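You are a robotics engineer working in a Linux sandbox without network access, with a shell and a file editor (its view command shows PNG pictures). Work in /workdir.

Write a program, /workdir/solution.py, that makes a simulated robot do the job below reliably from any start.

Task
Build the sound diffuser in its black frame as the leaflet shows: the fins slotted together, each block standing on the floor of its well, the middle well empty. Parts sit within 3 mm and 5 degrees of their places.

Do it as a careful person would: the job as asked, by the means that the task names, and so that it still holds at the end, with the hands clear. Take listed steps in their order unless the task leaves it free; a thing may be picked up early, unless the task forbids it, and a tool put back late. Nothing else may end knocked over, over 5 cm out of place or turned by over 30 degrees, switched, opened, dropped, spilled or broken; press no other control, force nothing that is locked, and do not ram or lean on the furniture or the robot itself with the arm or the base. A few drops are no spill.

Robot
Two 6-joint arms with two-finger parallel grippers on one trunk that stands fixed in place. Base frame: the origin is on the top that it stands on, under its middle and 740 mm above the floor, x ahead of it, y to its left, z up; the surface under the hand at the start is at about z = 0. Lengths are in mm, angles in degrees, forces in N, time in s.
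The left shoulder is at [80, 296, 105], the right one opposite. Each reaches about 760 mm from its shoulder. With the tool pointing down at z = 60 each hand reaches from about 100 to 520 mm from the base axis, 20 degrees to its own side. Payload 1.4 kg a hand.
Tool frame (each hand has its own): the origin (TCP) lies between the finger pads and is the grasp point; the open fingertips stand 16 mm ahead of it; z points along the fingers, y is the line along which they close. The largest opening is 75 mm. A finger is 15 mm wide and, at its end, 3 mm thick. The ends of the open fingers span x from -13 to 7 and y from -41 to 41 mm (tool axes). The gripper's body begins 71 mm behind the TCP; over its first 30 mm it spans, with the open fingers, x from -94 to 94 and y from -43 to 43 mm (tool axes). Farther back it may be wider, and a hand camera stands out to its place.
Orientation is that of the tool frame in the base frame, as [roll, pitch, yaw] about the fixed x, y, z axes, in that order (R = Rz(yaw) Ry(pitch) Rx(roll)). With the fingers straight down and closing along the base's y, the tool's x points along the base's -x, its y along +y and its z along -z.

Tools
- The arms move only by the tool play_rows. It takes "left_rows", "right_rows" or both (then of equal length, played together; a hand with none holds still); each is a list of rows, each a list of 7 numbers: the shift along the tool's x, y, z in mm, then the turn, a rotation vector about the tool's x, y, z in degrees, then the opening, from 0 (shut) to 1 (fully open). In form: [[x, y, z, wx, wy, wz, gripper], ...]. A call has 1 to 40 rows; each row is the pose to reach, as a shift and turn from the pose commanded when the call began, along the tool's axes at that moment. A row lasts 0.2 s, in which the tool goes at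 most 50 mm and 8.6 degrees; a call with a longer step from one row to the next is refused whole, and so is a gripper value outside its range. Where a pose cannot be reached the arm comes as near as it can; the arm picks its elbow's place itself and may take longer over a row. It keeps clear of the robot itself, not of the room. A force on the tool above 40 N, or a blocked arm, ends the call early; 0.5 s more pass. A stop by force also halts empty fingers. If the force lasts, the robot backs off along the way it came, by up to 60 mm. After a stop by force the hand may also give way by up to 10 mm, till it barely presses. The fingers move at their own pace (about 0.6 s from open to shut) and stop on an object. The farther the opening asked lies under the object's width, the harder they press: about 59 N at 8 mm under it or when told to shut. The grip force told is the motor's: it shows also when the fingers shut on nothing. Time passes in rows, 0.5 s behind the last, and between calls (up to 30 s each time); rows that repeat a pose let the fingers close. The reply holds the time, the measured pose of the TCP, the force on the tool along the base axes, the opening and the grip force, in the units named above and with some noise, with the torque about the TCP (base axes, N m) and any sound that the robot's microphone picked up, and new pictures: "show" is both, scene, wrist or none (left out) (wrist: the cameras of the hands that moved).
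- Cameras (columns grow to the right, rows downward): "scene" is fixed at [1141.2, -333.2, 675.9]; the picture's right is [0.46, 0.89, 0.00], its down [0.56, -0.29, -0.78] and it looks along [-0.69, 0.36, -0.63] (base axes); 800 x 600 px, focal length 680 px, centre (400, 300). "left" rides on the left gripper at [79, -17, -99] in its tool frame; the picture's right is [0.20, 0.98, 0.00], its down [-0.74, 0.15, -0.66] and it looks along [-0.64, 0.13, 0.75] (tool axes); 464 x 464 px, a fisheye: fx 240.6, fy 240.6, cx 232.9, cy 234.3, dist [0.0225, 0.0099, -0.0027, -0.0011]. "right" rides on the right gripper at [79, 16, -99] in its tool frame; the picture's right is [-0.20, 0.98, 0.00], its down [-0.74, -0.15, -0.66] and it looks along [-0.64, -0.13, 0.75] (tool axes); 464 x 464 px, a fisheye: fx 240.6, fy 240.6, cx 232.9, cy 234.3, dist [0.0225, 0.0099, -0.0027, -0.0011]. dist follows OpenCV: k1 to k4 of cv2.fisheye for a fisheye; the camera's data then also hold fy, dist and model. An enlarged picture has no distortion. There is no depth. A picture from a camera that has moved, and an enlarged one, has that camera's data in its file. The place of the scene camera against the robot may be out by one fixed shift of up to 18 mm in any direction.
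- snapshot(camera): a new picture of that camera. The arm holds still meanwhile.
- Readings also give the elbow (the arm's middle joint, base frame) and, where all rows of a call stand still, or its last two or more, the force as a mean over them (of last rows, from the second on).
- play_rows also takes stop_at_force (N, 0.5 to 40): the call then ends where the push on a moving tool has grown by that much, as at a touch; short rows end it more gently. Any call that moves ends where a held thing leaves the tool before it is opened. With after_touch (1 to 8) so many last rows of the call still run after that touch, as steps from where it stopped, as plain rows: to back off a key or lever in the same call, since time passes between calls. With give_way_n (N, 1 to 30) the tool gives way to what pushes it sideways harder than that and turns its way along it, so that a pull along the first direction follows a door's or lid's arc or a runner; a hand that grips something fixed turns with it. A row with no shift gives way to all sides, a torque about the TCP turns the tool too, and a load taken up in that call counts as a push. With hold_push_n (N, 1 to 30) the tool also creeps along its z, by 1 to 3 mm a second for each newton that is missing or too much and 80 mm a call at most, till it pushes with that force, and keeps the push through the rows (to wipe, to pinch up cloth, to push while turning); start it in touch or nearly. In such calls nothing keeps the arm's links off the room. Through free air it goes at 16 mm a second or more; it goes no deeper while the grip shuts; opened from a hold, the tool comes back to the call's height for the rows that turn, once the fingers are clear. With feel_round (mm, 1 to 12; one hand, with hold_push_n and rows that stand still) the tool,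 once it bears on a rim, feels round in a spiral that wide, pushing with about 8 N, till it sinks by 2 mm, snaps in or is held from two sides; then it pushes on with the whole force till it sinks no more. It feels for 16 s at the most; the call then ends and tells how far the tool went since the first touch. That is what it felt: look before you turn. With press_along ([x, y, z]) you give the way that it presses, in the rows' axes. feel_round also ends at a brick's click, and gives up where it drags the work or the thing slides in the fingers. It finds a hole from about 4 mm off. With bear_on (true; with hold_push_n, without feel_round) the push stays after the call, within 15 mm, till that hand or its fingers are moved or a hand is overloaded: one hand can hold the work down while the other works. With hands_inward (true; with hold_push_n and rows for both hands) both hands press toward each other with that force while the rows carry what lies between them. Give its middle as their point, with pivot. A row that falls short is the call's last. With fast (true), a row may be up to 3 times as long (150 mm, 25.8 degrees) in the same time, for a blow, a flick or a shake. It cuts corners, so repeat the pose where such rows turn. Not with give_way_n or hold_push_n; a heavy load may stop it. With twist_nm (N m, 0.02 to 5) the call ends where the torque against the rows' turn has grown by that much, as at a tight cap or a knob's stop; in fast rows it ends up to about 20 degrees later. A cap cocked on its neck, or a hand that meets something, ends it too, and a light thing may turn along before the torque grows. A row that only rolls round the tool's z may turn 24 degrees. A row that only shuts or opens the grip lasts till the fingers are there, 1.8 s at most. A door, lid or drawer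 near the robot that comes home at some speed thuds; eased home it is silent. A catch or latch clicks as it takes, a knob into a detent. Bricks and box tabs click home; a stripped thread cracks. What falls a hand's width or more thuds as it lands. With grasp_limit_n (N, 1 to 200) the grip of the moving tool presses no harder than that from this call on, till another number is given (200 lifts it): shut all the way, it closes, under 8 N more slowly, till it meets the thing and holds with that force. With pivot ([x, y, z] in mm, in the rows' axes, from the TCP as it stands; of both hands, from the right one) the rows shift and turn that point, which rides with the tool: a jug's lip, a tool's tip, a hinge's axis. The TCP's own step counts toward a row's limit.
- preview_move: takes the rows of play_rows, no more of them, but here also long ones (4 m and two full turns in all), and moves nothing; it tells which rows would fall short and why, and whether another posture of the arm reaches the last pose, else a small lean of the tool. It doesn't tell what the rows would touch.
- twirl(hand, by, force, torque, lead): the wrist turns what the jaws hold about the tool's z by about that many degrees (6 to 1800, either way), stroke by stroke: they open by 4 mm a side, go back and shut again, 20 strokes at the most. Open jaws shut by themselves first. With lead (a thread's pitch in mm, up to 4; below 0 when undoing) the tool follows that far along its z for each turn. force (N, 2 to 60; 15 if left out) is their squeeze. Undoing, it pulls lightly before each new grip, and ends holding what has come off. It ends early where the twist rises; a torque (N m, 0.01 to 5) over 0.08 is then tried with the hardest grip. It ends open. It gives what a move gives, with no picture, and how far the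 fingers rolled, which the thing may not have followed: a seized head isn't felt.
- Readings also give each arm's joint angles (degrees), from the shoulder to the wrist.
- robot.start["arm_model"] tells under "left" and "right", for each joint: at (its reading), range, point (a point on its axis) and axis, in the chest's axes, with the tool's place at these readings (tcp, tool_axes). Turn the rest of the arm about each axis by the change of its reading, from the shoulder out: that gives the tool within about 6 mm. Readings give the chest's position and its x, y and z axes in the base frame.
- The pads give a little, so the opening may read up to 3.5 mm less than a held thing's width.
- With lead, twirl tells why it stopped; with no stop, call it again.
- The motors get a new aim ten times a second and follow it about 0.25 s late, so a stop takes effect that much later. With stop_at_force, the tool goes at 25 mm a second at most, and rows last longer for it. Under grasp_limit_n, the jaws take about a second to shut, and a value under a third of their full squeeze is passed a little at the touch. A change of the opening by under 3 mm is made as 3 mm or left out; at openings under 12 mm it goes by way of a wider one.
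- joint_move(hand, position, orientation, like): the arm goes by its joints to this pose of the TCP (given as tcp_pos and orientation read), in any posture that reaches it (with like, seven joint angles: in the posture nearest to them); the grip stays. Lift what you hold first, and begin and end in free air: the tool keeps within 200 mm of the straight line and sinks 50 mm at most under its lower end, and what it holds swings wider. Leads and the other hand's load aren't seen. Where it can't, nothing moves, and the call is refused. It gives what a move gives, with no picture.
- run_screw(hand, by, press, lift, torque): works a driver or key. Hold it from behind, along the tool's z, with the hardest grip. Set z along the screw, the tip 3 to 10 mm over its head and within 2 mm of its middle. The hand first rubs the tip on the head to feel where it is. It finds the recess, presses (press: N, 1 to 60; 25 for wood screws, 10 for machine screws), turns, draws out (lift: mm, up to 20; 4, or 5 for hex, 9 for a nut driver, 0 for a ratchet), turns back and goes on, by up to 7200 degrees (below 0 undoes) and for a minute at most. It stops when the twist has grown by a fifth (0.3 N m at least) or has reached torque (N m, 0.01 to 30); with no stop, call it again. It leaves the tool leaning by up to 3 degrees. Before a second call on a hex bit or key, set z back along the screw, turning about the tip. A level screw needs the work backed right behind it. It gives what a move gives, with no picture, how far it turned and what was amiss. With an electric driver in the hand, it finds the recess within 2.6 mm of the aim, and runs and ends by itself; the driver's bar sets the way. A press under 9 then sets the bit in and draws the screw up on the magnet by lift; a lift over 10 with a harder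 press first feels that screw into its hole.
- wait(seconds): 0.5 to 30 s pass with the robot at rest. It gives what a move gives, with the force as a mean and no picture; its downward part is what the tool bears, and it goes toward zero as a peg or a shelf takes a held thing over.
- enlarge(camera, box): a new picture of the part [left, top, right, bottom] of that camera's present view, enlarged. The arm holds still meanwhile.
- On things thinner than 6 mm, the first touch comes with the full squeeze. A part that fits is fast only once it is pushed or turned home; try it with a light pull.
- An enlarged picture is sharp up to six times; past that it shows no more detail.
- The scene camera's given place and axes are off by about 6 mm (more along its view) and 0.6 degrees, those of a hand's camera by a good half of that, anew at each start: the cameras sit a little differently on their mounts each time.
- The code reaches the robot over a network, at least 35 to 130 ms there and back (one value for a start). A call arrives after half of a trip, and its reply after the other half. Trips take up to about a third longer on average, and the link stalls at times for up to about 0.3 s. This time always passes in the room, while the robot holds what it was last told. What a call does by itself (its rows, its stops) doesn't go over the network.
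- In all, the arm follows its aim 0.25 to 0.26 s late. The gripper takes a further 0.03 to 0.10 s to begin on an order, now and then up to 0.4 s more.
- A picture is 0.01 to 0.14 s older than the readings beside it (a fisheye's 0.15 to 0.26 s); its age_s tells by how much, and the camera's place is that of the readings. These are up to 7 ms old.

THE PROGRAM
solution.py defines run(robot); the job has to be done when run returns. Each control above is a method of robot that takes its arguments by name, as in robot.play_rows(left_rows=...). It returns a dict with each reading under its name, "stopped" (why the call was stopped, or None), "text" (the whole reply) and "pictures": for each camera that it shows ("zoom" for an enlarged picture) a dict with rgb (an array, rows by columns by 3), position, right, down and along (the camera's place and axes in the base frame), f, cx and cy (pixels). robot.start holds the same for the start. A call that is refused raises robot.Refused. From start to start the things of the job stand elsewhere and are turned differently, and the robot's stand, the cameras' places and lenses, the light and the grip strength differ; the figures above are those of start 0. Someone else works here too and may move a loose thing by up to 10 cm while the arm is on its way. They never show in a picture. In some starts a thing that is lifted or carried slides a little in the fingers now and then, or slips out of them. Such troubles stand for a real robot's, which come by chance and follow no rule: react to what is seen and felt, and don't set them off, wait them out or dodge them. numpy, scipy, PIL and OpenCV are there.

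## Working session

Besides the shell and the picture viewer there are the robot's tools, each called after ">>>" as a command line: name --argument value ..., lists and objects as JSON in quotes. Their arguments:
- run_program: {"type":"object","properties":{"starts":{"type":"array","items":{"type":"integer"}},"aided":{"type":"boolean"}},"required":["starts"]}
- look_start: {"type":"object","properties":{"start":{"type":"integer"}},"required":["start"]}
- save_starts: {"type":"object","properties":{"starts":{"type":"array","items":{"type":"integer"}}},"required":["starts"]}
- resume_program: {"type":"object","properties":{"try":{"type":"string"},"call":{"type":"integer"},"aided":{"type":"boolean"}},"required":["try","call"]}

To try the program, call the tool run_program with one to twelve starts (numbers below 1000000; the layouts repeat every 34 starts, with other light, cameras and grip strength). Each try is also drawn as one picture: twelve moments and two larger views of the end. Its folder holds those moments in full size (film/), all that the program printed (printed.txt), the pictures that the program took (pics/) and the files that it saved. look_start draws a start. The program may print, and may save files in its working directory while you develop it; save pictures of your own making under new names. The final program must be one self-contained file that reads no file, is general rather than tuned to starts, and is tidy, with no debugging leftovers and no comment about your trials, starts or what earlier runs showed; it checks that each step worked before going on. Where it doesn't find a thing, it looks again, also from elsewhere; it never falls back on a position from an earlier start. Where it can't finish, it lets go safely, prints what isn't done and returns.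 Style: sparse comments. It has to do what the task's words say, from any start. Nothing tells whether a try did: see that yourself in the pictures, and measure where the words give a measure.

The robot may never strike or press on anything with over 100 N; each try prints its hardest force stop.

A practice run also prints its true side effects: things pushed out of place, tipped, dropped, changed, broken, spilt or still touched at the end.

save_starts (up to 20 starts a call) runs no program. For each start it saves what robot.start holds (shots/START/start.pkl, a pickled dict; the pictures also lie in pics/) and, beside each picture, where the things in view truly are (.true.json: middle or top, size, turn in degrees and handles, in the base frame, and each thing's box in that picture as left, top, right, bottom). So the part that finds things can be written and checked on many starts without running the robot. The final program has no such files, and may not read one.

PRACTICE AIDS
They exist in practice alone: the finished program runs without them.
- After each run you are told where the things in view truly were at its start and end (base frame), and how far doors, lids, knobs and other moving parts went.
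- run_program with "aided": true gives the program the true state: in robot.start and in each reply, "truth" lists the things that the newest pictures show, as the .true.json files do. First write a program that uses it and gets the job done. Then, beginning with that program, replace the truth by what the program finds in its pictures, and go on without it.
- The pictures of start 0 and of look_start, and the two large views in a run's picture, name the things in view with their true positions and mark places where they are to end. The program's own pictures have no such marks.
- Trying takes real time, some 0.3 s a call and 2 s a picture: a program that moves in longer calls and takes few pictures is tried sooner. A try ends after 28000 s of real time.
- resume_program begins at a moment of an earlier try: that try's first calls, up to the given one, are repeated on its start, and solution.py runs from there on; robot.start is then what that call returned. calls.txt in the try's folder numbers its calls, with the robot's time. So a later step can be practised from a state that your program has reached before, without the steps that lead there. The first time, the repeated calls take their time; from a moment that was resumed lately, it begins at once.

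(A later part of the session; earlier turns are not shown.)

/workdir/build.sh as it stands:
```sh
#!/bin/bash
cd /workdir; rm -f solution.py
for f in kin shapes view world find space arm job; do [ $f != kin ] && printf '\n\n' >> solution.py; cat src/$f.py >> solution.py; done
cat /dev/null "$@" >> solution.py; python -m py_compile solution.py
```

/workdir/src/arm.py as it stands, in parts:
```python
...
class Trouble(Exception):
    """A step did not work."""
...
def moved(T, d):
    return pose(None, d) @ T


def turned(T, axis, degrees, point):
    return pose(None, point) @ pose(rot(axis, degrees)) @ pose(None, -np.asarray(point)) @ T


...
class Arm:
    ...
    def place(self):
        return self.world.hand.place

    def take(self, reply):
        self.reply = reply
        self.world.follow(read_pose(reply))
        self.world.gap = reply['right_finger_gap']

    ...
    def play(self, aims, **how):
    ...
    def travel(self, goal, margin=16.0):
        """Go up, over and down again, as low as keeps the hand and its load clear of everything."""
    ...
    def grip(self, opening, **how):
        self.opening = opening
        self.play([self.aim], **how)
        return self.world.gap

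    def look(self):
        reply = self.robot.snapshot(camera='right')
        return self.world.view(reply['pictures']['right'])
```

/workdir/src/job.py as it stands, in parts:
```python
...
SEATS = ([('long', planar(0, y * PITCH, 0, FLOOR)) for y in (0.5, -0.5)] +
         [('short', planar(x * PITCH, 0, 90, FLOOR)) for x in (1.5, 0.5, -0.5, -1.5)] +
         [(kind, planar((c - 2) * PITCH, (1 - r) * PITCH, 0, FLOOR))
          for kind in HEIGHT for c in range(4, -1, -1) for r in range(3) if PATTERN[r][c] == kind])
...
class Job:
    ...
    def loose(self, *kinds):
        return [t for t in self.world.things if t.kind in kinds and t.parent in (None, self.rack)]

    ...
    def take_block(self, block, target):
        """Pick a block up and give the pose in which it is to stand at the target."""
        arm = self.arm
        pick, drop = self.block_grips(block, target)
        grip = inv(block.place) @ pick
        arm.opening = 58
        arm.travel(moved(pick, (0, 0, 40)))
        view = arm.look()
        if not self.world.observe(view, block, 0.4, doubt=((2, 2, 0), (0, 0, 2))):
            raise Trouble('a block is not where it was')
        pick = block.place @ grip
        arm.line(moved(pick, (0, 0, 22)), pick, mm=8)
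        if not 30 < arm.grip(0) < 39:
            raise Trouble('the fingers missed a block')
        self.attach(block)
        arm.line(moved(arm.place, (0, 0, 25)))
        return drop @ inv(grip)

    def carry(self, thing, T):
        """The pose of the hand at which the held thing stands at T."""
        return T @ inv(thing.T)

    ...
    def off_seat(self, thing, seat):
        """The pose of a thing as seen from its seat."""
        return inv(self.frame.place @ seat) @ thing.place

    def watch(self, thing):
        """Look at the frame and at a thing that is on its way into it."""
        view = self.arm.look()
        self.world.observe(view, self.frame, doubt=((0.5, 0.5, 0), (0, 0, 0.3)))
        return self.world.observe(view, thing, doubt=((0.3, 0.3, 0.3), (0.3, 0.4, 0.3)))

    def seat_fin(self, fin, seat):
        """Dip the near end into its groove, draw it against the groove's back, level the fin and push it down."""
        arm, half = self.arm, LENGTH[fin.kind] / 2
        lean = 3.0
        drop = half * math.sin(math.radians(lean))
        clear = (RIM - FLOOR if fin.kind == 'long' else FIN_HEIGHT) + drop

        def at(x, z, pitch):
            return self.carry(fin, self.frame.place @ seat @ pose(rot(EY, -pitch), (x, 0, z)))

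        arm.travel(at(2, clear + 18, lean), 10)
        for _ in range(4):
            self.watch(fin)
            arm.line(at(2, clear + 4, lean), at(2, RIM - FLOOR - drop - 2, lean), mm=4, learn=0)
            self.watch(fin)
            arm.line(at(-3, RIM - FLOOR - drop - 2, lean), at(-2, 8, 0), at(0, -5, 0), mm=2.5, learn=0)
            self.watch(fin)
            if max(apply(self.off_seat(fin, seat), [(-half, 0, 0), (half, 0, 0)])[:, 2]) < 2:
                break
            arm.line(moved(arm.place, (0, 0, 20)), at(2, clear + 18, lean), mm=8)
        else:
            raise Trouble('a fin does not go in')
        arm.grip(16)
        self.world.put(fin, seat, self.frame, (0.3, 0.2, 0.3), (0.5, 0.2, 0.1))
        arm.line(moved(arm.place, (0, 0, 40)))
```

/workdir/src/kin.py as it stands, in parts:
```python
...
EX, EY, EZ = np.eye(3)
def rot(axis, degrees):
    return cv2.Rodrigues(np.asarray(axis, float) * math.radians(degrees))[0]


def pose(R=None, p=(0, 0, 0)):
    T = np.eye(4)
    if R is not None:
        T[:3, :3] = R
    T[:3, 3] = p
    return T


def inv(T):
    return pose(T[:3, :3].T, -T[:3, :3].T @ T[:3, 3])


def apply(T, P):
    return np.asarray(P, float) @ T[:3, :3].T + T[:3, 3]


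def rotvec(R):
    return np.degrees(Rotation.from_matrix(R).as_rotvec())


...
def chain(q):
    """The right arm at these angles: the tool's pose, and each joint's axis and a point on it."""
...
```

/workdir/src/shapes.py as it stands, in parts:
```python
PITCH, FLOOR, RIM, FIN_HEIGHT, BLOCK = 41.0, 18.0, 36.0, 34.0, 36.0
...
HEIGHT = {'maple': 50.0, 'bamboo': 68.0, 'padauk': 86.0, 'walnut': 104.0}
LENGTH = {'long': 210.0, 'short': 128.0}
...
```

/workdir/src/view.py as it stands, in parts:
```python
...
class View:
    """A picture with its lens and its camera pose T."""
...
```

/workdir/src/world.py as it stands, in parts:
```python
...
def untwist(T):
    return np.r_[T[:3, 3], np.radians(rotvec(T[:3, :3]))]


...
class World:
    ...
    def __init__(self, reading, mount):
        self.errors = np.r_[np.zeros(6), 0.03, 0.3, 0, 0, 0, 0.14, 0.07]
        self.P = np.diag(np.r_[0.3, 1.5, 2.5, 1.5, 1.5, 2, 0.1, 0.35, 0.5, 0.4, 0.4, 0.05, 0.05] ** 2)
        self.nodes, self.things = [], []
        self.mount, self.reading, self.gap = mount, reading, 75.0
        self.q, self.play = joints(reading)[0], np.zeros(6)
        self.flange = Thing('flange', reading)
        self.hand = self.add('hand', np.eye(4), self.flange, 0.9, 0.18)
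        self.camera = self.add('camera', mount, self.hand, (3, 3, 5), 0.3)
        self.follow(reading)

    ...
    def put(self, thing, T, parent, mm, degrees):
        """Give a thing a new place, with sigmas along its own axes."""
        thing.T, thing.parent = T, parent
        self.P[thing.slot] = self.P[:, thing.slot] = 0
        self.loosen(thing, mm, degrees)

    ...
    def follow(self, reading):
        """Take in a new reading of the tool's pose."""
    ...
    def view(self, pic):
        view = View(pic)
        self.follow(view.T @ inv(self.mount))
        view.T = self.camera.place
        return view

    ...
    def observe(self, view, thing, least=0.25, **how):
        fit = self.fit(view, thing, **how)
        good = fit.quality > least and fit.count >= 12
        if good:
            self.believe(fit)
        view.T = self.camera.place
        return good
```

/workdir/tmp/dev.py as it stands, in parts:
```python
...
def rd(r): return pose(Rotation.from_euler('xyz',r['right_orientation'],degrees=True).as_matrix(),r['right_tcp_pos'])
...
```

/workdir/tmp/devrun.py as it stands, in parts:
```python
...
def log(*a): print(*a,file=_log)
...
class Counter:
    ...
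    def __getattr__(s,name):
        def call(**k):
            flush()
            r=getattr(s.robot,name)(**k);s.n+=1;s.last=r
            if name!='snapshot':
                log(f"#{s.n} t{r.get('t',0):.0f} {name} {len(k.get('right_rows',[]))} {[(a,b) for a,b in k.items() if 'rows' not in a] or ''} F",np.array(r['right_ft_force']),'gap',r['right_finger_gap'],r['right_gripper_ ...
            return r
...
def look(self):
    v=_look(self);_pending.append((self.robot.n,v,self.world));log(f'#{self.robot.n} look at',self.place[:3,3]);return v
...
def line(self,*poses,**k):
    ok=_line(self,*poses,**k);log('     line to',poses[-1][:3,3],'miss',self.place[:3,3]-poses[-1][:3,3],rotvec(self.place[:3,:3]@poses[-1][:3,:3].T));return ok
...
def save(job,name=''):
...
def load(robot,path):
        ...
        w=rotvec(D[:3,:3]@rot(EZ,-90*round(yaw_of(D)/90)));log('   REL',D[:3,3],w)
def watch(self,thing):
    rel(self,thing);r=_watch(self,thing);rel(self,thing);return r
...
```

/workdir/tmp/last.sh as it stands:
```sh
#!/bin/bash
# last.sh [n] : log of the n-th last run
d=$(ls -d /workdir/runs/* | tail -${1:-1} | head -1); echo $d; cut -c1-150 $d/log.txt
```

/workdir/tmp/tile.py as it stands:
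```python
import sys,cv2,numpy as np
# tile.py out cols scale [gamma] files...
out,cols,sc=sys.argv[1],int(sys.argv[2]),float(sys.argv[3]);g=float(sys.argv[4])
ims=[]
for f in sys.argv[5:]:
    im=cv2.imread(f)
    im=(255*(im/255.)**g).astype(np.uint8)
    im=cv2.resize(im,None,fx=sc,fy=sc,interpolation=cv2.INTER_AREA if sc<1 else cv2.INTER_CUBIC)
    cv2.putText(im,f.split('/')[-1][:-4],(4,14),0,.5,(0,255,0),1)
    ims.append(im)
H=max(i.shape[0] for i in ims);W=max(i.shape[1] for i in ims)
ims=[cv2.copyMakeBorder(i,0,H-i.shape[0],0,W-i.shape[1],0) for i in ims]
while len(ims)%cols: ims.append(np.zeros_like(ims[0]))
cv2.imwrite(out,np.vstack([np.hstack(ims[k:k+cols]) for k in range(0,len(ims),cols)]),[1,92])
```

```bash
cd /workdir && tmp/last.sh | sed -n '/saved 187/,$p' | grep "fit frame\|look" | head -16; cat >> tmp/dev.py <<'E'
def state(path):
    def build(o,seen):
        if isinstance(o,dict) and '__c' in o:
            if id(o) not in seen:
                seen[id(o)]=x=object.__new__(globals()[o['__c']]);x.__dict__.update({k:build(v,seen) for k,v in o.items() if k!='__c'})
            return seen[id(o)]
        if isinstance(o,list): return [build(v,seen) for v in o]
        if isinstance(o,dict): return {k:build(v,seen) for k,v in o.items()}
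        return o
    job=object.__new__(Job);job.__dict__.update(build(pickle.load(open('/workdir/runs/'+path,'rb')),{}));return job
E
python - <<'E'
exec(open('/workdir/tmp/dev.py').read())
for f in sorted(glob.glob('runs/01[678]_start0/state*')):
    w=state(f[5:]).world;u=untwist(w.hand.T);u[3:]=np.degrees(u[3:]);m=untwist(inv(w.mount)@w.camera.T);m[3:]=np.degrees(m[3:])
    print(f[-7:-4],'hand',u,'cam',w.camera.T[:3,3],m[3:],'err',w.errors,'fr',w.things[0].place[:2,3])
E
ls runs/018_start0/pics | head -4; cd runs/018_start0; python ../../tmp/tile.py ../../tmp/a.jpg 2 0.9 1 v189.jpg v211.jpg
```

```text
#189 look at [ 413.7  -205.15  110.53]
     fit frame q0.58 n988 [-0.12  0.93  0.64] [0.07 0.01 0.15]
#191 look at [ 414.11 -204.6    72.65]
     fit frame q0.58 n993 [-0.18 -0.03 -0.94] [0.04 0.06 0.01]
#193 look at [ 414.74 -204.1    71.43]
     fit frame q0.54 n1003 [ 0.41 -0.79 -1.16] [ 0.04  0.   -0.1 ]
#195 look at [ 414.24 -204.44  110.29]
     fit frame q0.58 n990 [-0.24  0.09  1.41] [-0.03 -0.02 -0.05]
#197 look at [ 414.74 -204.39   72.65]
     fit frame q0.58 n999 [ 0.14  0.44 -0.9 ] [0.06 0.07 0.02]
#199 look at [ 415.05 -204.2    71.69]
     fit frame q0.54 n1006 [ 0.11 -0.71 -0.92] [-0.   -0.02  0.04]
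#201 look at [ 413.74 -204.32  109.51]
     fit frame q0.58 n993 [0.09 0.27 1.64] [-0.02 -0.03 -0.05]
#203 look at [ 414.41 -206.07   68.99]
     fit frame q0.58 n994 [-0.5   0.53 -0.47] [-0.    0.13  0.05]
009 hand [-1.14  0.24 -0.64  0.09  0.06 -0.1 ] cam [  80.79   20.09 -104.66] [-0.15  0.2  -0.02] err [-0.52  0.17 -1.67  2.26  1.15 -1.04  0.09  0.1   0.25 -0.13 -0.    0.16  0.03] fr [488.46 -87.06]
017 hand [-0.07 -0.05  0.12 -0.05 -0.02  0.01] cam [  81.18   19.91 -104.39] [-0.33  0.3   0.03] err [-0.63  0.47 -2.66  2.12  0.89 -1.06  0.02  0.32  0.46 -0.06 -0.    0.17  0.04] fr [ 479.11 -212.74]
031 hand [-0.01  0.07  0.4   0.01  0.07 -0.07] cam [  81.17   20.11 -104.19] [-0.37  0.23  0.03] err [-0.73  0.77 -2.23  2.4   0.75 -1.63  0.01  0.17  0.52  0.01 -0.    0.16  0.  ] fr [ 478.9  -213.36]
040 hand [ 0.18 -0.01  0.08  0.   -0.    0.  ] cam [  81.26   20.01 -104.24] [-0.38  0.27  0.02] err [-0.78  0.51 -1.63  2.13  0.73 -1.57  0.01  0.14  0.64 -0.01 -0.    0.15  0.  ] fr [ 478.1  -213.66]
055 hand [-0.18 -0.19 -0.41 -0.05 -0.1  -0.02] cam [  81.31   20.03 -104.18] [-0.41  0.27  0.02] err [-0.8   0.48 -1.88  2.08  0.68 -1.58  0.    0.21  0.62 -0.05 -0.    0.15  0.03] fr [ 477.42 -212.59]
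075 hand [ 0.11 -0.01  0.05  0.   -0.   -0.  ] cam [  81.33   20.06 -104.16] [-0.42  0.25  0.02] err [-0.82  0.43 -1.5   2.05  0.67 -1.63  0.    0.15  0.68 -0.03 -0.    0.15  0.03] fr [ 477.39 -212.74]
089 hand [ 0.13  0.06 -0.37 -0.13 -0.02  0.02] cam [  81.42   20.05 -104.07] [-0.47  0.27  0.03] err [-0.87  0.45 -2.04  2.05  0.55 -1.65 -0.    0.27  0.6   0.   -0.    0.14  0.04] fr [ 477.36 -212.99]
103 hand [-0.1   0.02 -0.07 -0.    0.    0.  ] cam [  81.34   20.08 -104.11] [-0.44  0.25  0.03] err [-0.85  0.41 -1.99  2.02  0.59 -1.64 -0.    0.26  0.64  0.01 -0.    0.14  0.04] fr [ 477.47 -212.94]
111 hand [ 0.05 -0.53 -0.47  0.09  0.04  0.  ] cam [  81.3    20.21 -104.14] [-0.42  0.19  0.  ] err [-0.86  0.38 -1.99  1.93  0.54 -1.69 -0.    0.27  0.65  0.16 -0.    0.14  0.04] fr [ 476.37 -212.05]
131 hand [-0.05  0.04 -0.04 -0.   -0.    0.01] cam [  81.29   20.24 -104.13] [-0.42  0.18 -0.  ] err [-0.85  0.37 -1.84  1.94  0.56 -1.67 -0.    0.25  0.65  0.18 -0.    0.15  0.04] fr [ 476.29 -211.95]
139 hand [-0.28  0.06 -0.29 -0.02 -0.04 -0.01] cam [  81.31   20.26 -104.1 ] [-0.43  0.17 -0.  ] err [-0.85  0.37 -1.91  1.94  0.54 -1.69 -0.01  0.26  0.64  0.2  -0.    0.15  0.05] fr [ 476.24 -212.53]
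159 hand [ 0.03  0.02  0.01 -0.   -0.    0.  ] cam [  81.33   20.25 -104.09] [-0.44  0.18 -0.  ] err [-0.85  0.37 -1.82  1.94  0.54 -1.7  -0.01  0.25  0.65  0.23  0.    0.16  0.05] fr [ 476.23 -212.56]
167 hand [-0.23  0.04 -0.25  0.02 -0.04 -0.01] cam [  81.33   20.27 -104.08] [-0.44  0.17 -0.01] err [-0.85  0.36 -1.82  1.93  0.53 -1.7  -0.01  0.25  0.66  0.23  0.    0.16  0.05] fr [ 476.27 -212.99]
187 hand [-0.06  0.03 -0.04 -0.    0.    0.  ] cam [  81.33   20.28 -104.07] [-0.44  0.17 -0.01] err [-0.84  0.31 -1.77  1.93  0.53 -1.72 -0.    0.24  0.68  0.24 -0.    0.16  0.05] fr [ 476.24 -212.94]
069_right.json
069_right.png
071_right.json
071_right.png
```

View /workdir/tmp/a.jpg

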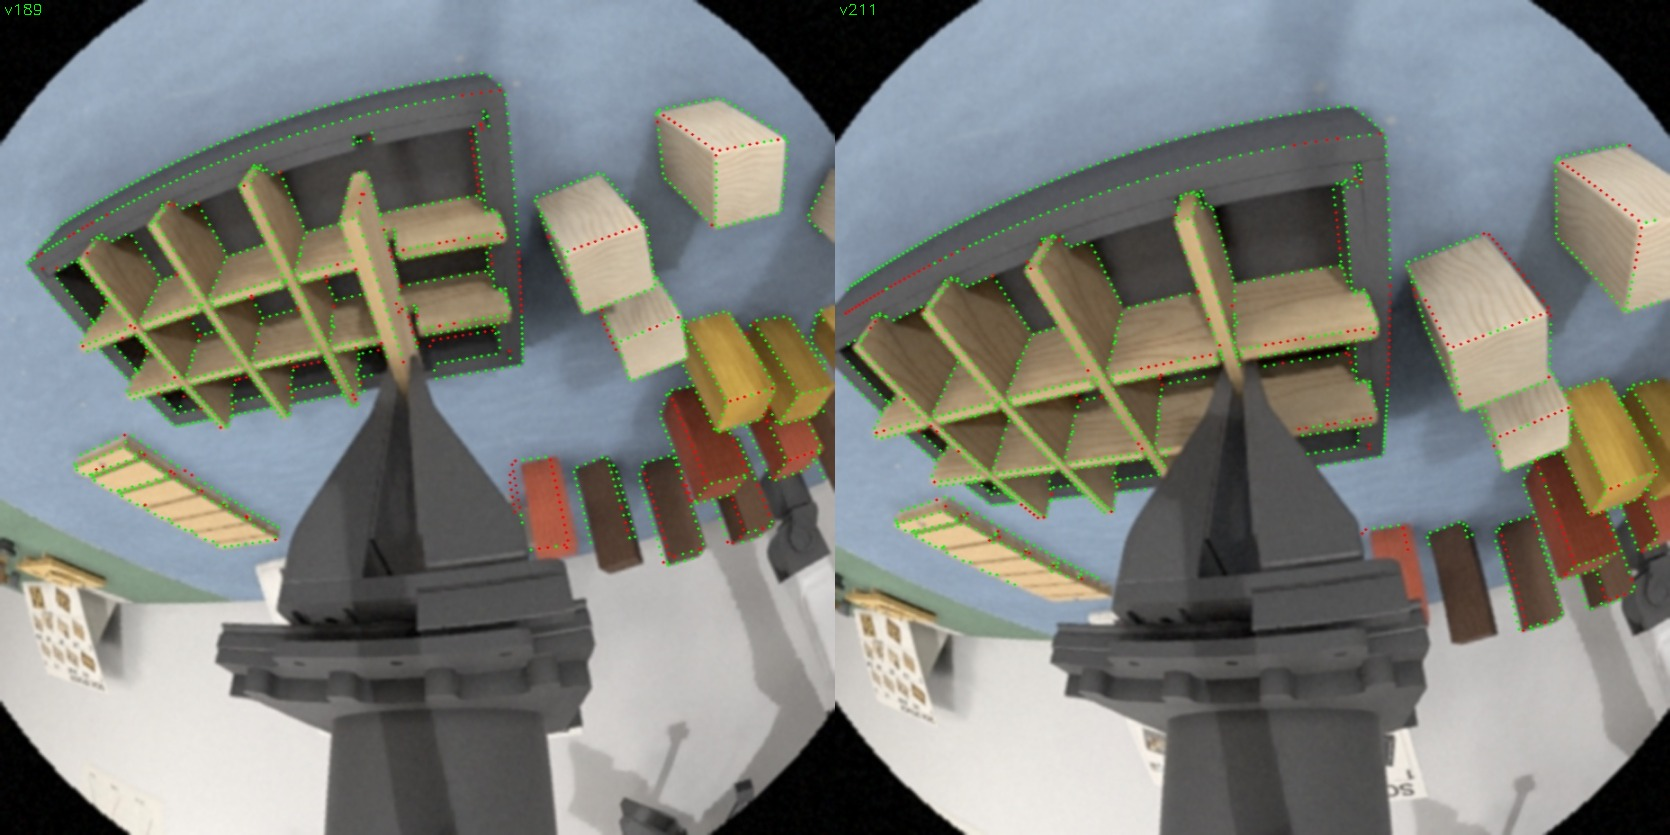

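```bash
cd /workdir && python - <<'E'
exec(open('/workdir/tmp/dev.py').read())
L=pickle.load(open('runs/009_start0/log.pkl','rb'))
print(type(L),type(L[1]),[k for k in (L[1] if isinstance(L[1],dict) else L[1][-1])])
M0=None
for r in L[:27:2]:
    if not isinstance(r,dict): r=[x for x in r if isinstance(x,dict)][0]
    if 'right' not in r['pictures'] or 'right_tcp_pos' not in r: continue
    T=rd(r);V=View(r['pictures']['right']).T;M=inv(T)@V
    if M0 is None: M0=M
    D=V@inv(M0)@inv(T)
    print(np.round(r['right_orientation']),M[:3,3],rotvec(M[:3,:3]@M0[:3,:3].T),'tcp jump',apply(D,T[:3,3])-T[:3,3])
print(r['pictures']['right']['position'],r['pictures']['right']['right'])
E
```

```text
<class 'tuple'> <class 'list'> ['stopped', 't', 'left_tcp_pos', 'left_orientation', 'left_ft_force', 'left_mean force', 'left_ft_torque', 'left_finger_gap', 'left_gripper_force', 'left_joint angles', 'left_elbow', 'right_tcp_pos', 'right_orientation', 'right_ft_force', 'right_mean force', 'right_ft_torque', 'right_finger_gap', 'right_gripper_force', 'right_joint angles', 'right_elbow', "right joints allow a turn about the tool's z of", 'chest position', 'chest axes', 'truth', 'pictures', 'cmd']
[179.  -1. 180.] [ 78.86  15.36 -98.35] [0. 0. 0.] tcp jump [0. 0. 0.]
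[ 321.8 -280.1  221.2] [0.21 0.98 0.01]
```

```bash
cd /workdir && python - <<'E'
exec(open('/workdir/tmp/dev.py').read())
for s in (0,11):
  L=pickle.load(open(f'runs/009_start{s}/log.pkl','rb'))
  M0=None
  for r in L[1][:27:2]:
    if 'right' not in r['pictures'] or 'right_tcp_pos' not in r: continue
    T=rd(r);V=View(r['pictures']['right']).T;M=inv(T)@V
    if M0 is None: M0=M
    D=V@inv(M0)@inv(T)
    print(np.round(r['right_orientation']),M[:3,3],rotvec(M[:3,:3]@M0[:3,:3].T),'tcp jump',apply(D,T[:3,3])-T[:3,3], 'fk',chain(np.delete(r['right_joint angles'],2))[0][:3,3]-T[:3,3])
print(r['pictures']['right']['position'],r['pictures']['right']['right'],r['pictures']['right'].keys())
E
```

```text
[-179.   23. -122.] [ 80.18  15.97 -98.86] [0. 0. 0.] tcp jump [-0. -0.  0.] fk [ 0.29 -0.28  0.14]
[ 180.   34. -110.] [ 79.89  16.43 -99.09] [0.05 0.07 0.07] tcp jump [-0.24  0.14  0.21] fk [ 0.07 -0.16 -0.24]
[ 180.   29. -170.] [ 79.53  15.78 -98.86] [ 0.03 -0.    0.07] tcp jump [ 0.6  -0.24  0.32] fk [ 0.01 -0.17  0.27]
[-180.   42.  172.] [ 79.56  15.75 -98.79] [ 0.06 -0.06  0.06] tcp jump [ 0.45 -0.46  0.51] fk [ 0.01 -0.01 -0.05]
[-179.   27. -175.] [ 79.49  15.89 -98.72] [ 0.02 -0.06  0.08] tcp jump [ 0.73 -0.16  0.3 ] fk [0.12 0.37 0.36]
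[-180.   20. -150.] [ 79.6   15.96 -98.63] [ 0.01 -0.01  0.01] tcp jump [0.58 0.28 0.02] fk [-0.02 -0.06 -0.14]
[ 180.   39. -149.] [ 80.15  15.56 -98.93] [0.   0.01 0.01] tcp jump [ 0.21 -0.39  0.04] fk [ 0.16 -0.41 -0.33]
[179.  26. 146.] [ 79.19  15.72 -98.67] [-0.   -0.08  0.04] tcp jump [ 0.7  -0.83  0.41] fk [-0.11 -0.08  0.44]
[-179.   22. -142.] [ 79.73  15.74 -99.02] [0.02 0.03 0.03] tcp jump [ 0.44 -0.05  0.27] fk [ 0.04  0.24 -0.12]
[-180.   46. -154.] [ 79.73  15.61 -99.17] [-0.03  0.01  0.04] tcp jump [ 0.24 -0.29  0.5 ] fk [ 0.12 -0.32 -0.29]
[-180.   43.  178.] [ 79.69  15.71 -98.84] [ 0.03 -0.07  0.  ] tcp jump [ 0.38 -0.33  0.49] fk [ 0.07 -0.34 -0.31]
[ 180.   15. -155.] [ 79.56  15.65 -98.4 ] [-0.02 -0.06 -0.  ] tcp jump [ 0.84  0.09 -0.17] fk [ 0.12  0.34 -0.28]
[179.   6. 162.] [ 79.04  15.71 -98.35] [-0.03 -0.03  0.06] tcp jump [ 1.07 -0.66 -0.36] fk [-0.16 -0.12 -0.1 ]
[-180.   23. -123.] [ 79.41  16.36 -98.43] [0. 0. 0.] tcp jump [0. 0. 0.] fk [ 0.46  0.13 -0.1 ]
[-180.   27. -125.] [ 79.49  16.55 -98.36] [ 0.02 -0.07  0.01] tcp jump [-0.09  0.09  0.04] fk [-0.32  0.17 -0.1 ]
[179.  31. 175.] [ 79.01  15.74 -98.61] [ 0.13 -0.13 -0.11] tcp jump [ 0.3  -0.73  0.68] fk [ 0.09 -0.24 -0.27]
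[-180.   17. -134.] [ 79.31  16.04 -98.37] [-0.01 -0.01 -0.02] tcp jump [ 0.29 -0.1  -0.01] fk [ 0.24 -0.3  -0.21]
[-180.   42. -170.] [ 79.61  16.06 -98.9 ] [ 0.06 -0.15 -0.05] tcp jump [-0.35 -0.4   0.56] fk [-0.21 -0.25 -0.6 ]
[179.  33. 149.] [ 79.27  15.44 -98.6 ] [ 0.05 -0.18 -0.1 ] tcp jump [-0.3  -0.84  0.61] fk [-0.19  0.59  0.  ]
[-179.   16. -105.] [ 79.36  16.67 -98.3 ] [0.   0.01 0.02] tcp jump [-0.24  0.13 -0.14] fk [-0.44  0.11 -0.4 ]
[ 180.   42. -130.] [ 79.7   16.24 -98.61] [ 0.04 -0.08 -0.04] tcp jump [-0.09 -0.32  0.12] fk [ 0.12  0.09 -0.6 ]
[-180.   22. -142.] [ 79.53  16.37 -98.65] [ 0.07 -0.02 -0.01] tcp jump [-0.09 -0.19  0.21] fk [-0.04  0.27 -0.23]
[-180.   45. -153.] [ 79.48  16.33 -98.74] [ 0.11 -0.05 -0.03] tcp jump [-0.17 -0.29  0.3 ] fk [0.28 0.1  0.27]
[-180.   43.  179.] [ 79.3   15.9  -98.61] [ 0.06 -0.11 -0.06] tcp jump [-0.02 -0.46  0.47] fk [0.07 0.05 0.15]
[ 180.   16. -155.] [ 79.34  15.96 -98.68] [ 0.05 -0.04  0.01] tcp jump [ 0.25 -0.44  0.34] fk [ 0.14 -0.06 -0.17]
[-180.   30. -178.] [ 79.28  15.88 -98.49] [ 0.09 -0.11 -0.02] tcp jump [ 0.18 -0.6   0.36] fk [-0.05 -0.09 -0.28]
[270.5 -99.7 225.6] [0.15 0.98 0.09] dict_keys(['position', 'right', 'down', 'along', 'f', 'cx', 'cy', 'fy', 'dist', 'model', 'age_s', 'rgb'])
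```

```bash
cd /workdir
python - <<'E'
p='/workdir/src/world.py';s=open(p).read()
s=s.replace("""        view = View(pic)
        self.follow(view.T @ inv(self.mount))
""","""        view = View(pic)
""")
s=s.replace("self.mount, self.reading, self.gap = mount, reading, 75.0","self.reading, self.gap = reading, 75.0")
open(p,'w').write(s)
p='/workdir/src/arm.py';s=open(p).read()
s=s.replace("""        reply = self.robot.snapshot(camera='right')
        return self.world.view(reply['pictures']['right'])""","""        self.take(self.robot.snapshot(camera='right'))
        return self.world.view(self.reply['pictures']['right'])""")
open(p,'w').write(s)
p='/workdir/src/job.py';s=open(p).read()
a=s.index('    def watch(')
s=s[:a]+'''    def watch(self, thing):
        """Look at the frame and at a thing that is on its way into it."""
        view = self.arm.look()
        self.world.observe(view, self.frame, doubt=((0.5, 0.5, 0), (0, 0, 0.3)))
        return self.world.observe(view, thing)

    def seat_fin(self, fin, seat):
        """Dip the near end into its groove, draw it against the groove's back, level the fin and push it down."""
        arm, half = self.arm, LENGTH[fin.kind] / 2
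        lean, clear, dip, back = (3, 24, 12, 2) if fin.kind == 'long' else (6, 41, 19, 1.2)

        def at(x, z, pitch):
            return self.carry(fin, self.frame.place @ seat @ pose(rot(EY, -pitch), (x, 0, z)))

        arm.travel(at(back, clear + 16, lean), 10)
        for _ in range(4):
            self.watch(fin)
            arm.line(at(back, clear + 4, lean), at(back, dip, lean), mm=4, learn=0)
            self.watch(fin)
            arm.line(at(-5, dip, lean), at(-4, 9, 0), at(0, -9, 0), mm=2.5, learn=0)
            self.watch(fin)
            if max(apply(self.off_seat(fin, seat), [(-half, 0, 0), (half, 0, 0)])[:, 2]) < 4:
                break
            arm.line(moved(arm.place, (0, 0, 20)), at(back, clear + 16, lean), mm=8)
        else:
            raise Trouble('a fin does not go in')
        arm.line(at(0, 0, 0), learn=0)
        arm.grip(16)
        self.world.put(fin, seat, self.frame, (0.3, 0.2, 0.3), (0.5, 0.2, 0.1))
        arm.line(moved(arm.place, (0, 0, 40)))

    def seat_block(self, block, seat, quarter):
        """Lean a block so that one corner dips into the well, slide it against the fins there, right it and push it down."""
        arm = self.arm
        inner = np.abs(seat[:2, 3]) < (1.5 * PITCH, 0.5 * PITCH)
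        side = np.where(inner, -1, -np.sign(seat[:2, 3]))
        corner = np.r_[side * BLOCK / 2, 0]

        def at(forward, z, lean):
            T = turned(quarter, np.cross(EZ, np.r_[side * inner, 0]), lean, corner)
            return self.carry(block, self.frame.place @ seat @ moved(T, (*(side * forward), z)))

        dip = 29.0 if inner.any() else 26.0
        arm.travel(at(0, HEIGHT[block.kind] + 6, 0), 10)
        for _ in range(4):
            self.watch(block)
            arm.line(at(-2, 44, 5), mm=5, learn=0)
            self.watch(block)
            arm.line(at(-2, dip, 5), mm=3, learn=0)
            self.watch(block)
            arm.line(at(4, dip, 5), at(4, 22, 1), mm=1.5, learn=0)
            self.watch(block)
            arm.line(at(1, 12, 0), at(0, -7, 0), mm=3, learn=0)
            self.watch(block)
            if self.off_seat(block, seat)[2, 3] < 3:
                break
            arm.line(moved(arm.place, (0, 0, 20)), at(0, 60, 0), mm=8)
        else:
            raise Trouble('a block does not go in')
        arm.line(at(0, 0, 0), learn=0)
        arm.grip(46)
        self.world.put(block, seat, self.frame, (0.3, 0.3, 0.3), 0.4)
        arm.line(moved(arm.place, (0, 0, 40)))
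'''
s=s.replace("""        arm.line(moved(arm.place, (0, 0, 25)))
        return drop @ inv(grip)""","""        arm.line(moved(arm.place, (0, 0, 25)))
        return drop @ inv(grip)""")
open(p,'w').write(s)
E
cat > tmp/exp8.py <<'E'
def main(robot):
    job=load(robot,'018_start0/state187.pkl');arm=job.arm;w=job.world
    fin=[t for t in w.things if t.parent is w.hand][0];_J.append(SEATS[5][1])
    job.seat_fin(fin,SEATS[5][1]);save(job,'in')
    for kind,seat in SEATS[6:11]:
        _J.append(seat)
        b=min(job.loose(kind),key=lambda f:math.dist(f.place[:2,3],job.frame.place[:2,3]))
        T=job.take_block(b,job.frame.place@seat);save(job,f'taken {kind} {seat[:2,3]}')
        job.seat_block(b,seat,inv(job.frame.place@seat)@T);save(job,'in')
E
./build.sh tmp/devrun.py tmp/exp8.py
```

```text
(no output)
```

>>> resume_program --try "018_start0" --call 187

```text
start 0: the program ran to its end; ended at 290 s after 2 calls; force stops 0; side effects: df short4 is still touched; picture: runs/019_start0/film.png
truly, at the start (base frame, mm): diffuser frame middle [489.0, -79.0, 18.0], turned 5.0 degrees; long fin middle [760.0, 37.0, 22.0], turned 0.0 degrees; long fin middle [760.0, 75.0, 22.0], turned 0.0 degrees; short fin middle [760.0, -115.0, 22.0], turned 0.0 degrees; short fin middle [760.0, -77.0, 22.0], turned 0.0 degrees; short fin middle [760.0, -39.0, 22.0], turned 0.0 degrees; short fin middle [760.0, -1.0, 22.0], turned 0.0 degrees; maple diffuser block middle [335.0, -172.0, 25.0], turned 7.0 degrees; maple diffuser block middle [269.0, -200.0, 25.0], turned 3.0 degrees; maple diffuser block middle [157.0, -147.0, 25.0], turned -20.0 degrees; maple diffuser block middle [313.0, -112.0, 25.0], turned 12.0 degrees; bamboo diffuser block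 middle [251.0, -53.0, 34.0], turned 0.0 degrees; bamboo diffuser block middle [193.0, -33.0, 34.0], turned -8.0 degrees; bamboo diffuser block middle [120.0, -29.0, 34.0], turned 9.0 degrees; padauk diffuser block middle [405.0, 77.0, 43.0], turned -14.0 degrees; padauk diffuser block middle [258.0, 27.0, 43.0], turned -8.0 degrees
truly, at the end (base frame, mm): diffuser frame middle [482.0, -204.0, 18.0], turned -11.0 degrees; long fin middle [478.0, -224.0, 35.0], turned -11.0 degrees; long fin middle [485.0, -184.0, 35.0], turned -11.0 degrees; short fin middle [542.0, -215.0, 35.0], turned 79.0 degrees; short fin middle [501.0, -208.0, 35.0], turned 79.0 degrees; short fin middle [461.0, -200.0, 35.0], turned 79.0 degrees; short fin middle [421.0, -192.0, 92.0], turned 80.0 degrees; maple diffuser block middle [335.0, -172.0, 25.0], turned 7.0 degrees; maple diffuser block middle [269.0, -200.0, 25.0], turned 3.0 degrees; maple diffuser block middle [157.0, -147.0, 25.0], turned -20.0 degrees; maple diffuser block middle [313.0, -112.0, 25.0], turned 12.0 degrees; bamboo diffuser block middle [251.0, -53.0, 34.0], turned 0.0 degrees; bamboo diffuser block middle [193.0, -33.0, 34.0], turned -8.0 degrees; bamboo diffuser block middle [120.0, -29.0, 34.0], turned 9.0 degrees; padauk diffuser block middle [396.0, 81.0, 43.0], turned -4.0 degrees; padauk diffuser block middle [258.0, 27.0, 43.0], turned -8.0 degrees
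^^^^^^^
  File "solution.py", line 787, in take
    self.world.follow(read_pose(reply))
                      ~~~~~~~~~^^^^^^^
  File "solution.py", line 699, in read_pose
    return pose(Rotation.from_euler('xyz', reply[hand + '_orientation'], degrees=True).as_matrix(), reply[hand + '_tcp_pos'])
                                           ~~~~~^^^^^^^^^^^^^^^^^^^^^^^
KeyError: 'right_orientation'
```

```bash
cd /workdir && cat > tmp/brief.py <<'E'
import sys,re,glob
d=sorted(glob.glob('/workdir/runs/*'))[-int(sys.argv[1]) if len(sys.argv)>1 else -1];print(d)
L=open(d+'/log.txt').read().split('\n');F='';k=0
for i,l in enumerate(L):
    m=re.match(r'#(\d+) t\d+ play_rows.* F (\[.*?\])(.*)',l)
    if m: F=m.group(1)+' '+re.sub(r'\s+',' ',m.group(2))
    if m and len(m.group(3).split())>3: print(l)
    if 'REL' in l:
        k+=1
        if k%2==0: print(F,re.sub(r'\s+',' ',l))
    elif not re.match(r'#|     (fit|line)',l): print(l[:200])
E
python tmp/brief.py
```

```text
/workdir/runs/019_start0
Traceback (most recent call last):
  File "solution.py", line 1249, in run
    try: main(robot)
         ~~~~^^^^^^^
  File "solution.py", line 1266, in main
    job.seat_fin(fin,SEATS[5][1]);save(job,'in')
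    ~~~~~~~~~~~~^^^^^^^^^^^^^^^^^
  File "solution.py", line 1137, in seat_fin
    self.watch(fin)
    ~~~~~~~~~~^^^^^
  File "solution.py", line 1261, in watch
    rel(self,thing);r=_watch(self,thing);rel(self,thing);return r
                      ~~~~~~^^^^^^^^^^^^
  File "solution.py", line 1123, in watch
    view = self.arm.look()
  File "solution.py", line 1214, in look
    v=_look(self);_pending.append((self.robot.n,v,self.world));log(f'#{self.robot.n} look at',self.place[:3,3]);return v
  File "solution.py", line 866, in look
    self.take(self.robot.snapshot(camera='right'))
    ~~~~~~~~~^^^^^^^^^^^^^^^^^^^^^^^^^^^^^^^^^^^^^
  File "solution.py", line 787, in take
    self.world.follow(read_pose(reply))
                      ~~~~~~~~~^^^^^^^
  File "solution.py", line 699, in read_pose
    return pose(Rotation.from_euler('xyz', reply[hand + '_orientation'], degrees=True).as_matrix(), reply[hand + '_tcp_pos'])
                                           ~~~~~^^^^^^^^^^^^^^^^^^^^^^^
KeyError: 'right_orientation'

real 6.099951505661011 cpu 0.52420182
```

```bash
cd /workdir && python - <<'E'
p='/workdir/src/arm.py';s=open(p).read()
s=s.replace("""        self.take(self.robot.snapshot(camera='right'))
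""","""        self.play([self.aim], show='wrist')
""")
open(p,'w').write(s)
p='/workdir/tmp/devrun.py';s=open(p).read()
s=s.replace("if name!='snapshot':","if 'show' not in k:")
open(p,'w').write(s)
E
./build.sh tmp/devrun.py tmp/exp8.py
```

```text
(no output)
```

>>> resume_program --try "018_start0" --call 187

```text
start 0: the program ran to its end; ended at 427 s after 86 calls; force stops 0; side effects: df bamboo1 is still touched; picture: runs/020_start0/film.png
truly, at the start (base frame, mm): diffuser frame middle [489.0, -79.0, 18.0], turned 5.0 degrees; long fin middle [760.0, 37.0, 22.0], turned 0.0 degrees; long fin middle [760.0, 75.0, 22.0], turned 0.0 degrees; short fin middle [760.0, -115.0, 22.0], turned 0.0 degrees; short fin middle [760.0, -77.0, 22.0], turned 0.0 degrees; short fin middle [760.0, -39.0, 22.0], turned 0.0 degrees; short fin middle [760.0, -1.0, 22.0], turned 0.0 degrees; maple diffuser block middle [335.0, -172.0, 25.0], turned 7.0 degrees; maple diffuser block middle [269.0, -200.0, 25.0], turned 3.0 degrees; maple diffuser block middle [157.0, -147.0, 25.0], turned -20.0 degrees; maple diffuser block middle [313.0, -112.0, 25.0], turned 12.0 degrees; bamboo diffuser block middle [251.0, -53.0, 34.0], turned 0.0 degrees; bamboo diffuser block middle [193.0, -33.0, 34.0], turned -8.0 degrees; bamboo diffuser block middle [120.0, -29.0, 34.0], turned 9.0 degrees; padauk diffuser block middle [405.0, 77.0, 43.0], turned -14.0 degrees; padauk diffuser block middle [258.0, 27.0, 43.0], turned -8.0 degrees
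truly, at the end (base frame, mm): diffuser frame middle [481.0, -204.0, 18.0], turned -11.0 degrees; long fin middle [477.0, -224.0, 35.0], turned -11.0 degrees; long fin middle [485.0, -184.0, 35.0], turned -10.0 degrees; short fin middle [542.0, -215.0, 35.0], turned 80.0 degrees; short fin middle [502.0, -207.0, 35.0], turned 79.0 degrees; short fin middle [461.0, -200.0, 35.0], turned 79.0 degrees; short fin middle [421.0, -192.0, 35.0], turned 79.0 degrees; maple diffuser block middle [562.0, -219.0, 43.0], turned -11.0 degrees; maple diffuser block middle [448.0, -156.0, 43.0], turned -10.0 degrees; maple diffuser block middle [433.0, -236.0, 43.0], turned -99.0 degrees; maple diffuser block middle [514.0, -251.0, 43.0], turned -10.0 degrees; bamboo diffuser block middle [250.0, -52.0, 58.0], turned 0.0 degrees; bamboo diffuser block middle [193.0, -33.0, 34.0], turned -8.0 degrees; bamboo diffuser block middle [120.0, -29.0, 34.0], turned 9.0 degrees; padauk diffuser block middle [396.0, 81.0, 43.0], turned -4.0 degrees; padauk diffuser block middle [258.0, 27.0, 43.0], turned -8.0 degrees
 seat_block
    arm.travel(at(0, HEIGHT[block.kind] + 6, 0), 10)
    ~~~~~~~~~~^^^^^^^^^^^^^^^^^^^^^^^^^^^^^^^^^^^^^^
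  File "solution.py", line 851, in travel
    a, b = self.posture(up[-1]), self.posture(down[0])
                                 ~~~~~~~~~~~~^^^^^^^^^
  File "solution.py", line 833, in posture
    raise Trouble('a pose is out of reach')
<run_path>.Trouble: a pose is out of reach
```

```bash
cd /workdir && python tmp/brief.py
```

```text
/workdir/runs/020_start0
188 [5.1 1. 0.7]  REL near [ 0.99 0.61 50.17] far [ 0.27 0.57 63.74] roll -0.01
190 [ 1.1 -0.1 1.3]  REL near [ 1.49 0.57 13.36] far [ 0.74 0.73 27.22] roll -0.12
192 [3. 0.6 8.5]  REL near [-1.67 0.08 1.28] far [-1.67 -0.32 0.54] roll -0.65
=== saved 196 in
=== saved 201 taken maple [82.  0.]
202 [-11.7 -2.1 -5.9]  REL [-2.13 3.17 55.93] [-0.35 1.49 -0.15]
204 [8.6 1.6 2.2]  REL [-0.25 -0.23 41.22] [ 4.5 0.62 -0.22]
206 [3.4 1.7 1.2]  REL [ 0.61 0.09 28.78] [ 4.61 0.45 -0.24]
208 [-2.3 -0.6 -0.2]  REL [ 0.22 -1.39 26.57] [ 2.13 -0.67 -0.35]
210 [-5.1 -2. 1.9]  REL [ 1.52 -0.31 0.1 ] [ 0.15 -0.76 0.07]
=== saved 214 in
=== saved 219 taken maple [ 41. -41.]
220 [9.5 1.7 3.5]  REL [-1.03 -1.35 54.19] [-0.38 1.52 -0.06]
222 [7.5 0.4 2. ]  REL [ 0.51 -4.78 42.22] [-0.07 -4.3 -0.4 ]
224 [ 5.1 -0.4 0.8]  REL [ 0.73 -3.33 27.27] [-0.35 -4.55 -0.36]
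226 [-2. -1.2 -1.6]  REL [ 0.46 0.48 25.01] [-0.87 -1.89 -0.29]
228 [5.5 2. 9.1]  REL [1.22 0.05 0.04] [-0.03 -0.43 -0.01]
=== saved 232 in
=== saved 237 taken maple [-41.  41.]
238 [-9.3 -3.1 -4.1]  REL [-0.53 1.92 58.06] [-0.41 -1.46 0.26]
240 [4.7 2. 1.2]  REL [ 1.46 0.14 43.57] [-0.26 -4.47 -0.65]
242 [3.2 1.5 1. ]  REL [ 1.23 -0. 31.39] [-0.48 -4.8 -0.57]
244 [-3.7 -0.7 -2.3]  REL [-0.2 -0.56 24.08] [ 0.17 -1.83 0.02]
246 [5.4 1.8 9.5]  REL [-0.01 -0.24 1.78] [ 0. 0.05 -0.01]
=== saved 250 in
=== saved 255 taken maple [-41. -41.]
256 [-6.9 -0.4 -3.1]  REL [ 0.93 1.66 56.17] [-0.64 -1.25 0.4 ]
258 [4.6 0.7 1.2]  REL [ 1. -2.04 43.12] [-0.22 -4.73 -0.59]
260 [2.9 0.6 2.5]  REL [ 1.5 -2.36 31.49] [-0.19 -5. -0.45]
262 [-4. -0.4 -1.8]  REL [ 0.64 -0.06 24.5 ] [-0.81 -1.72 -0.31]
264 [0.3 1. 6.6]  REL [ 0.93 -0.4 -0.77] [-0.07 -0.41 -0.01]
=== saved 268 in
=== saved 273 taken bamboo [41. 41.]
Traceback (most recent call last):
  File "solution.py", line 1249, in run
    try: main(robot)
         ~~~~^^^^^^^
  File "solution.py", line 1271, in main
    job.seat_block(b,seat,inv(job.frame.place@seat)@T);save(job,'in')
    ~~~~~~~~~~~~~~^^^^^^^^^^^^^^^^^^^^^^^^^^^^^^^^^^^^
  File "solution.py", line 1164, in seat_block
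    arm.travel(at(0, HEIGHT[block.kind] + 6, 0), 10)
    ~~~~~~~~~~^^^^^^^^^^^^^^^^^^^^^^^^^^^^^^^^^^^^^^
  File "solution.py", line 851, in travel
    a, b = self.posture(up[-1]), self.posture(down[0])
                                 ~~~~~~~~~~~~^^^^^^^^^
  File "solution.py", line 833, in posture
    raise Trouble('a pose is out of reach')
<run_path>.Trouble: a pose is out of reach

real 203.6226441860199 cpu 5.271524247
```

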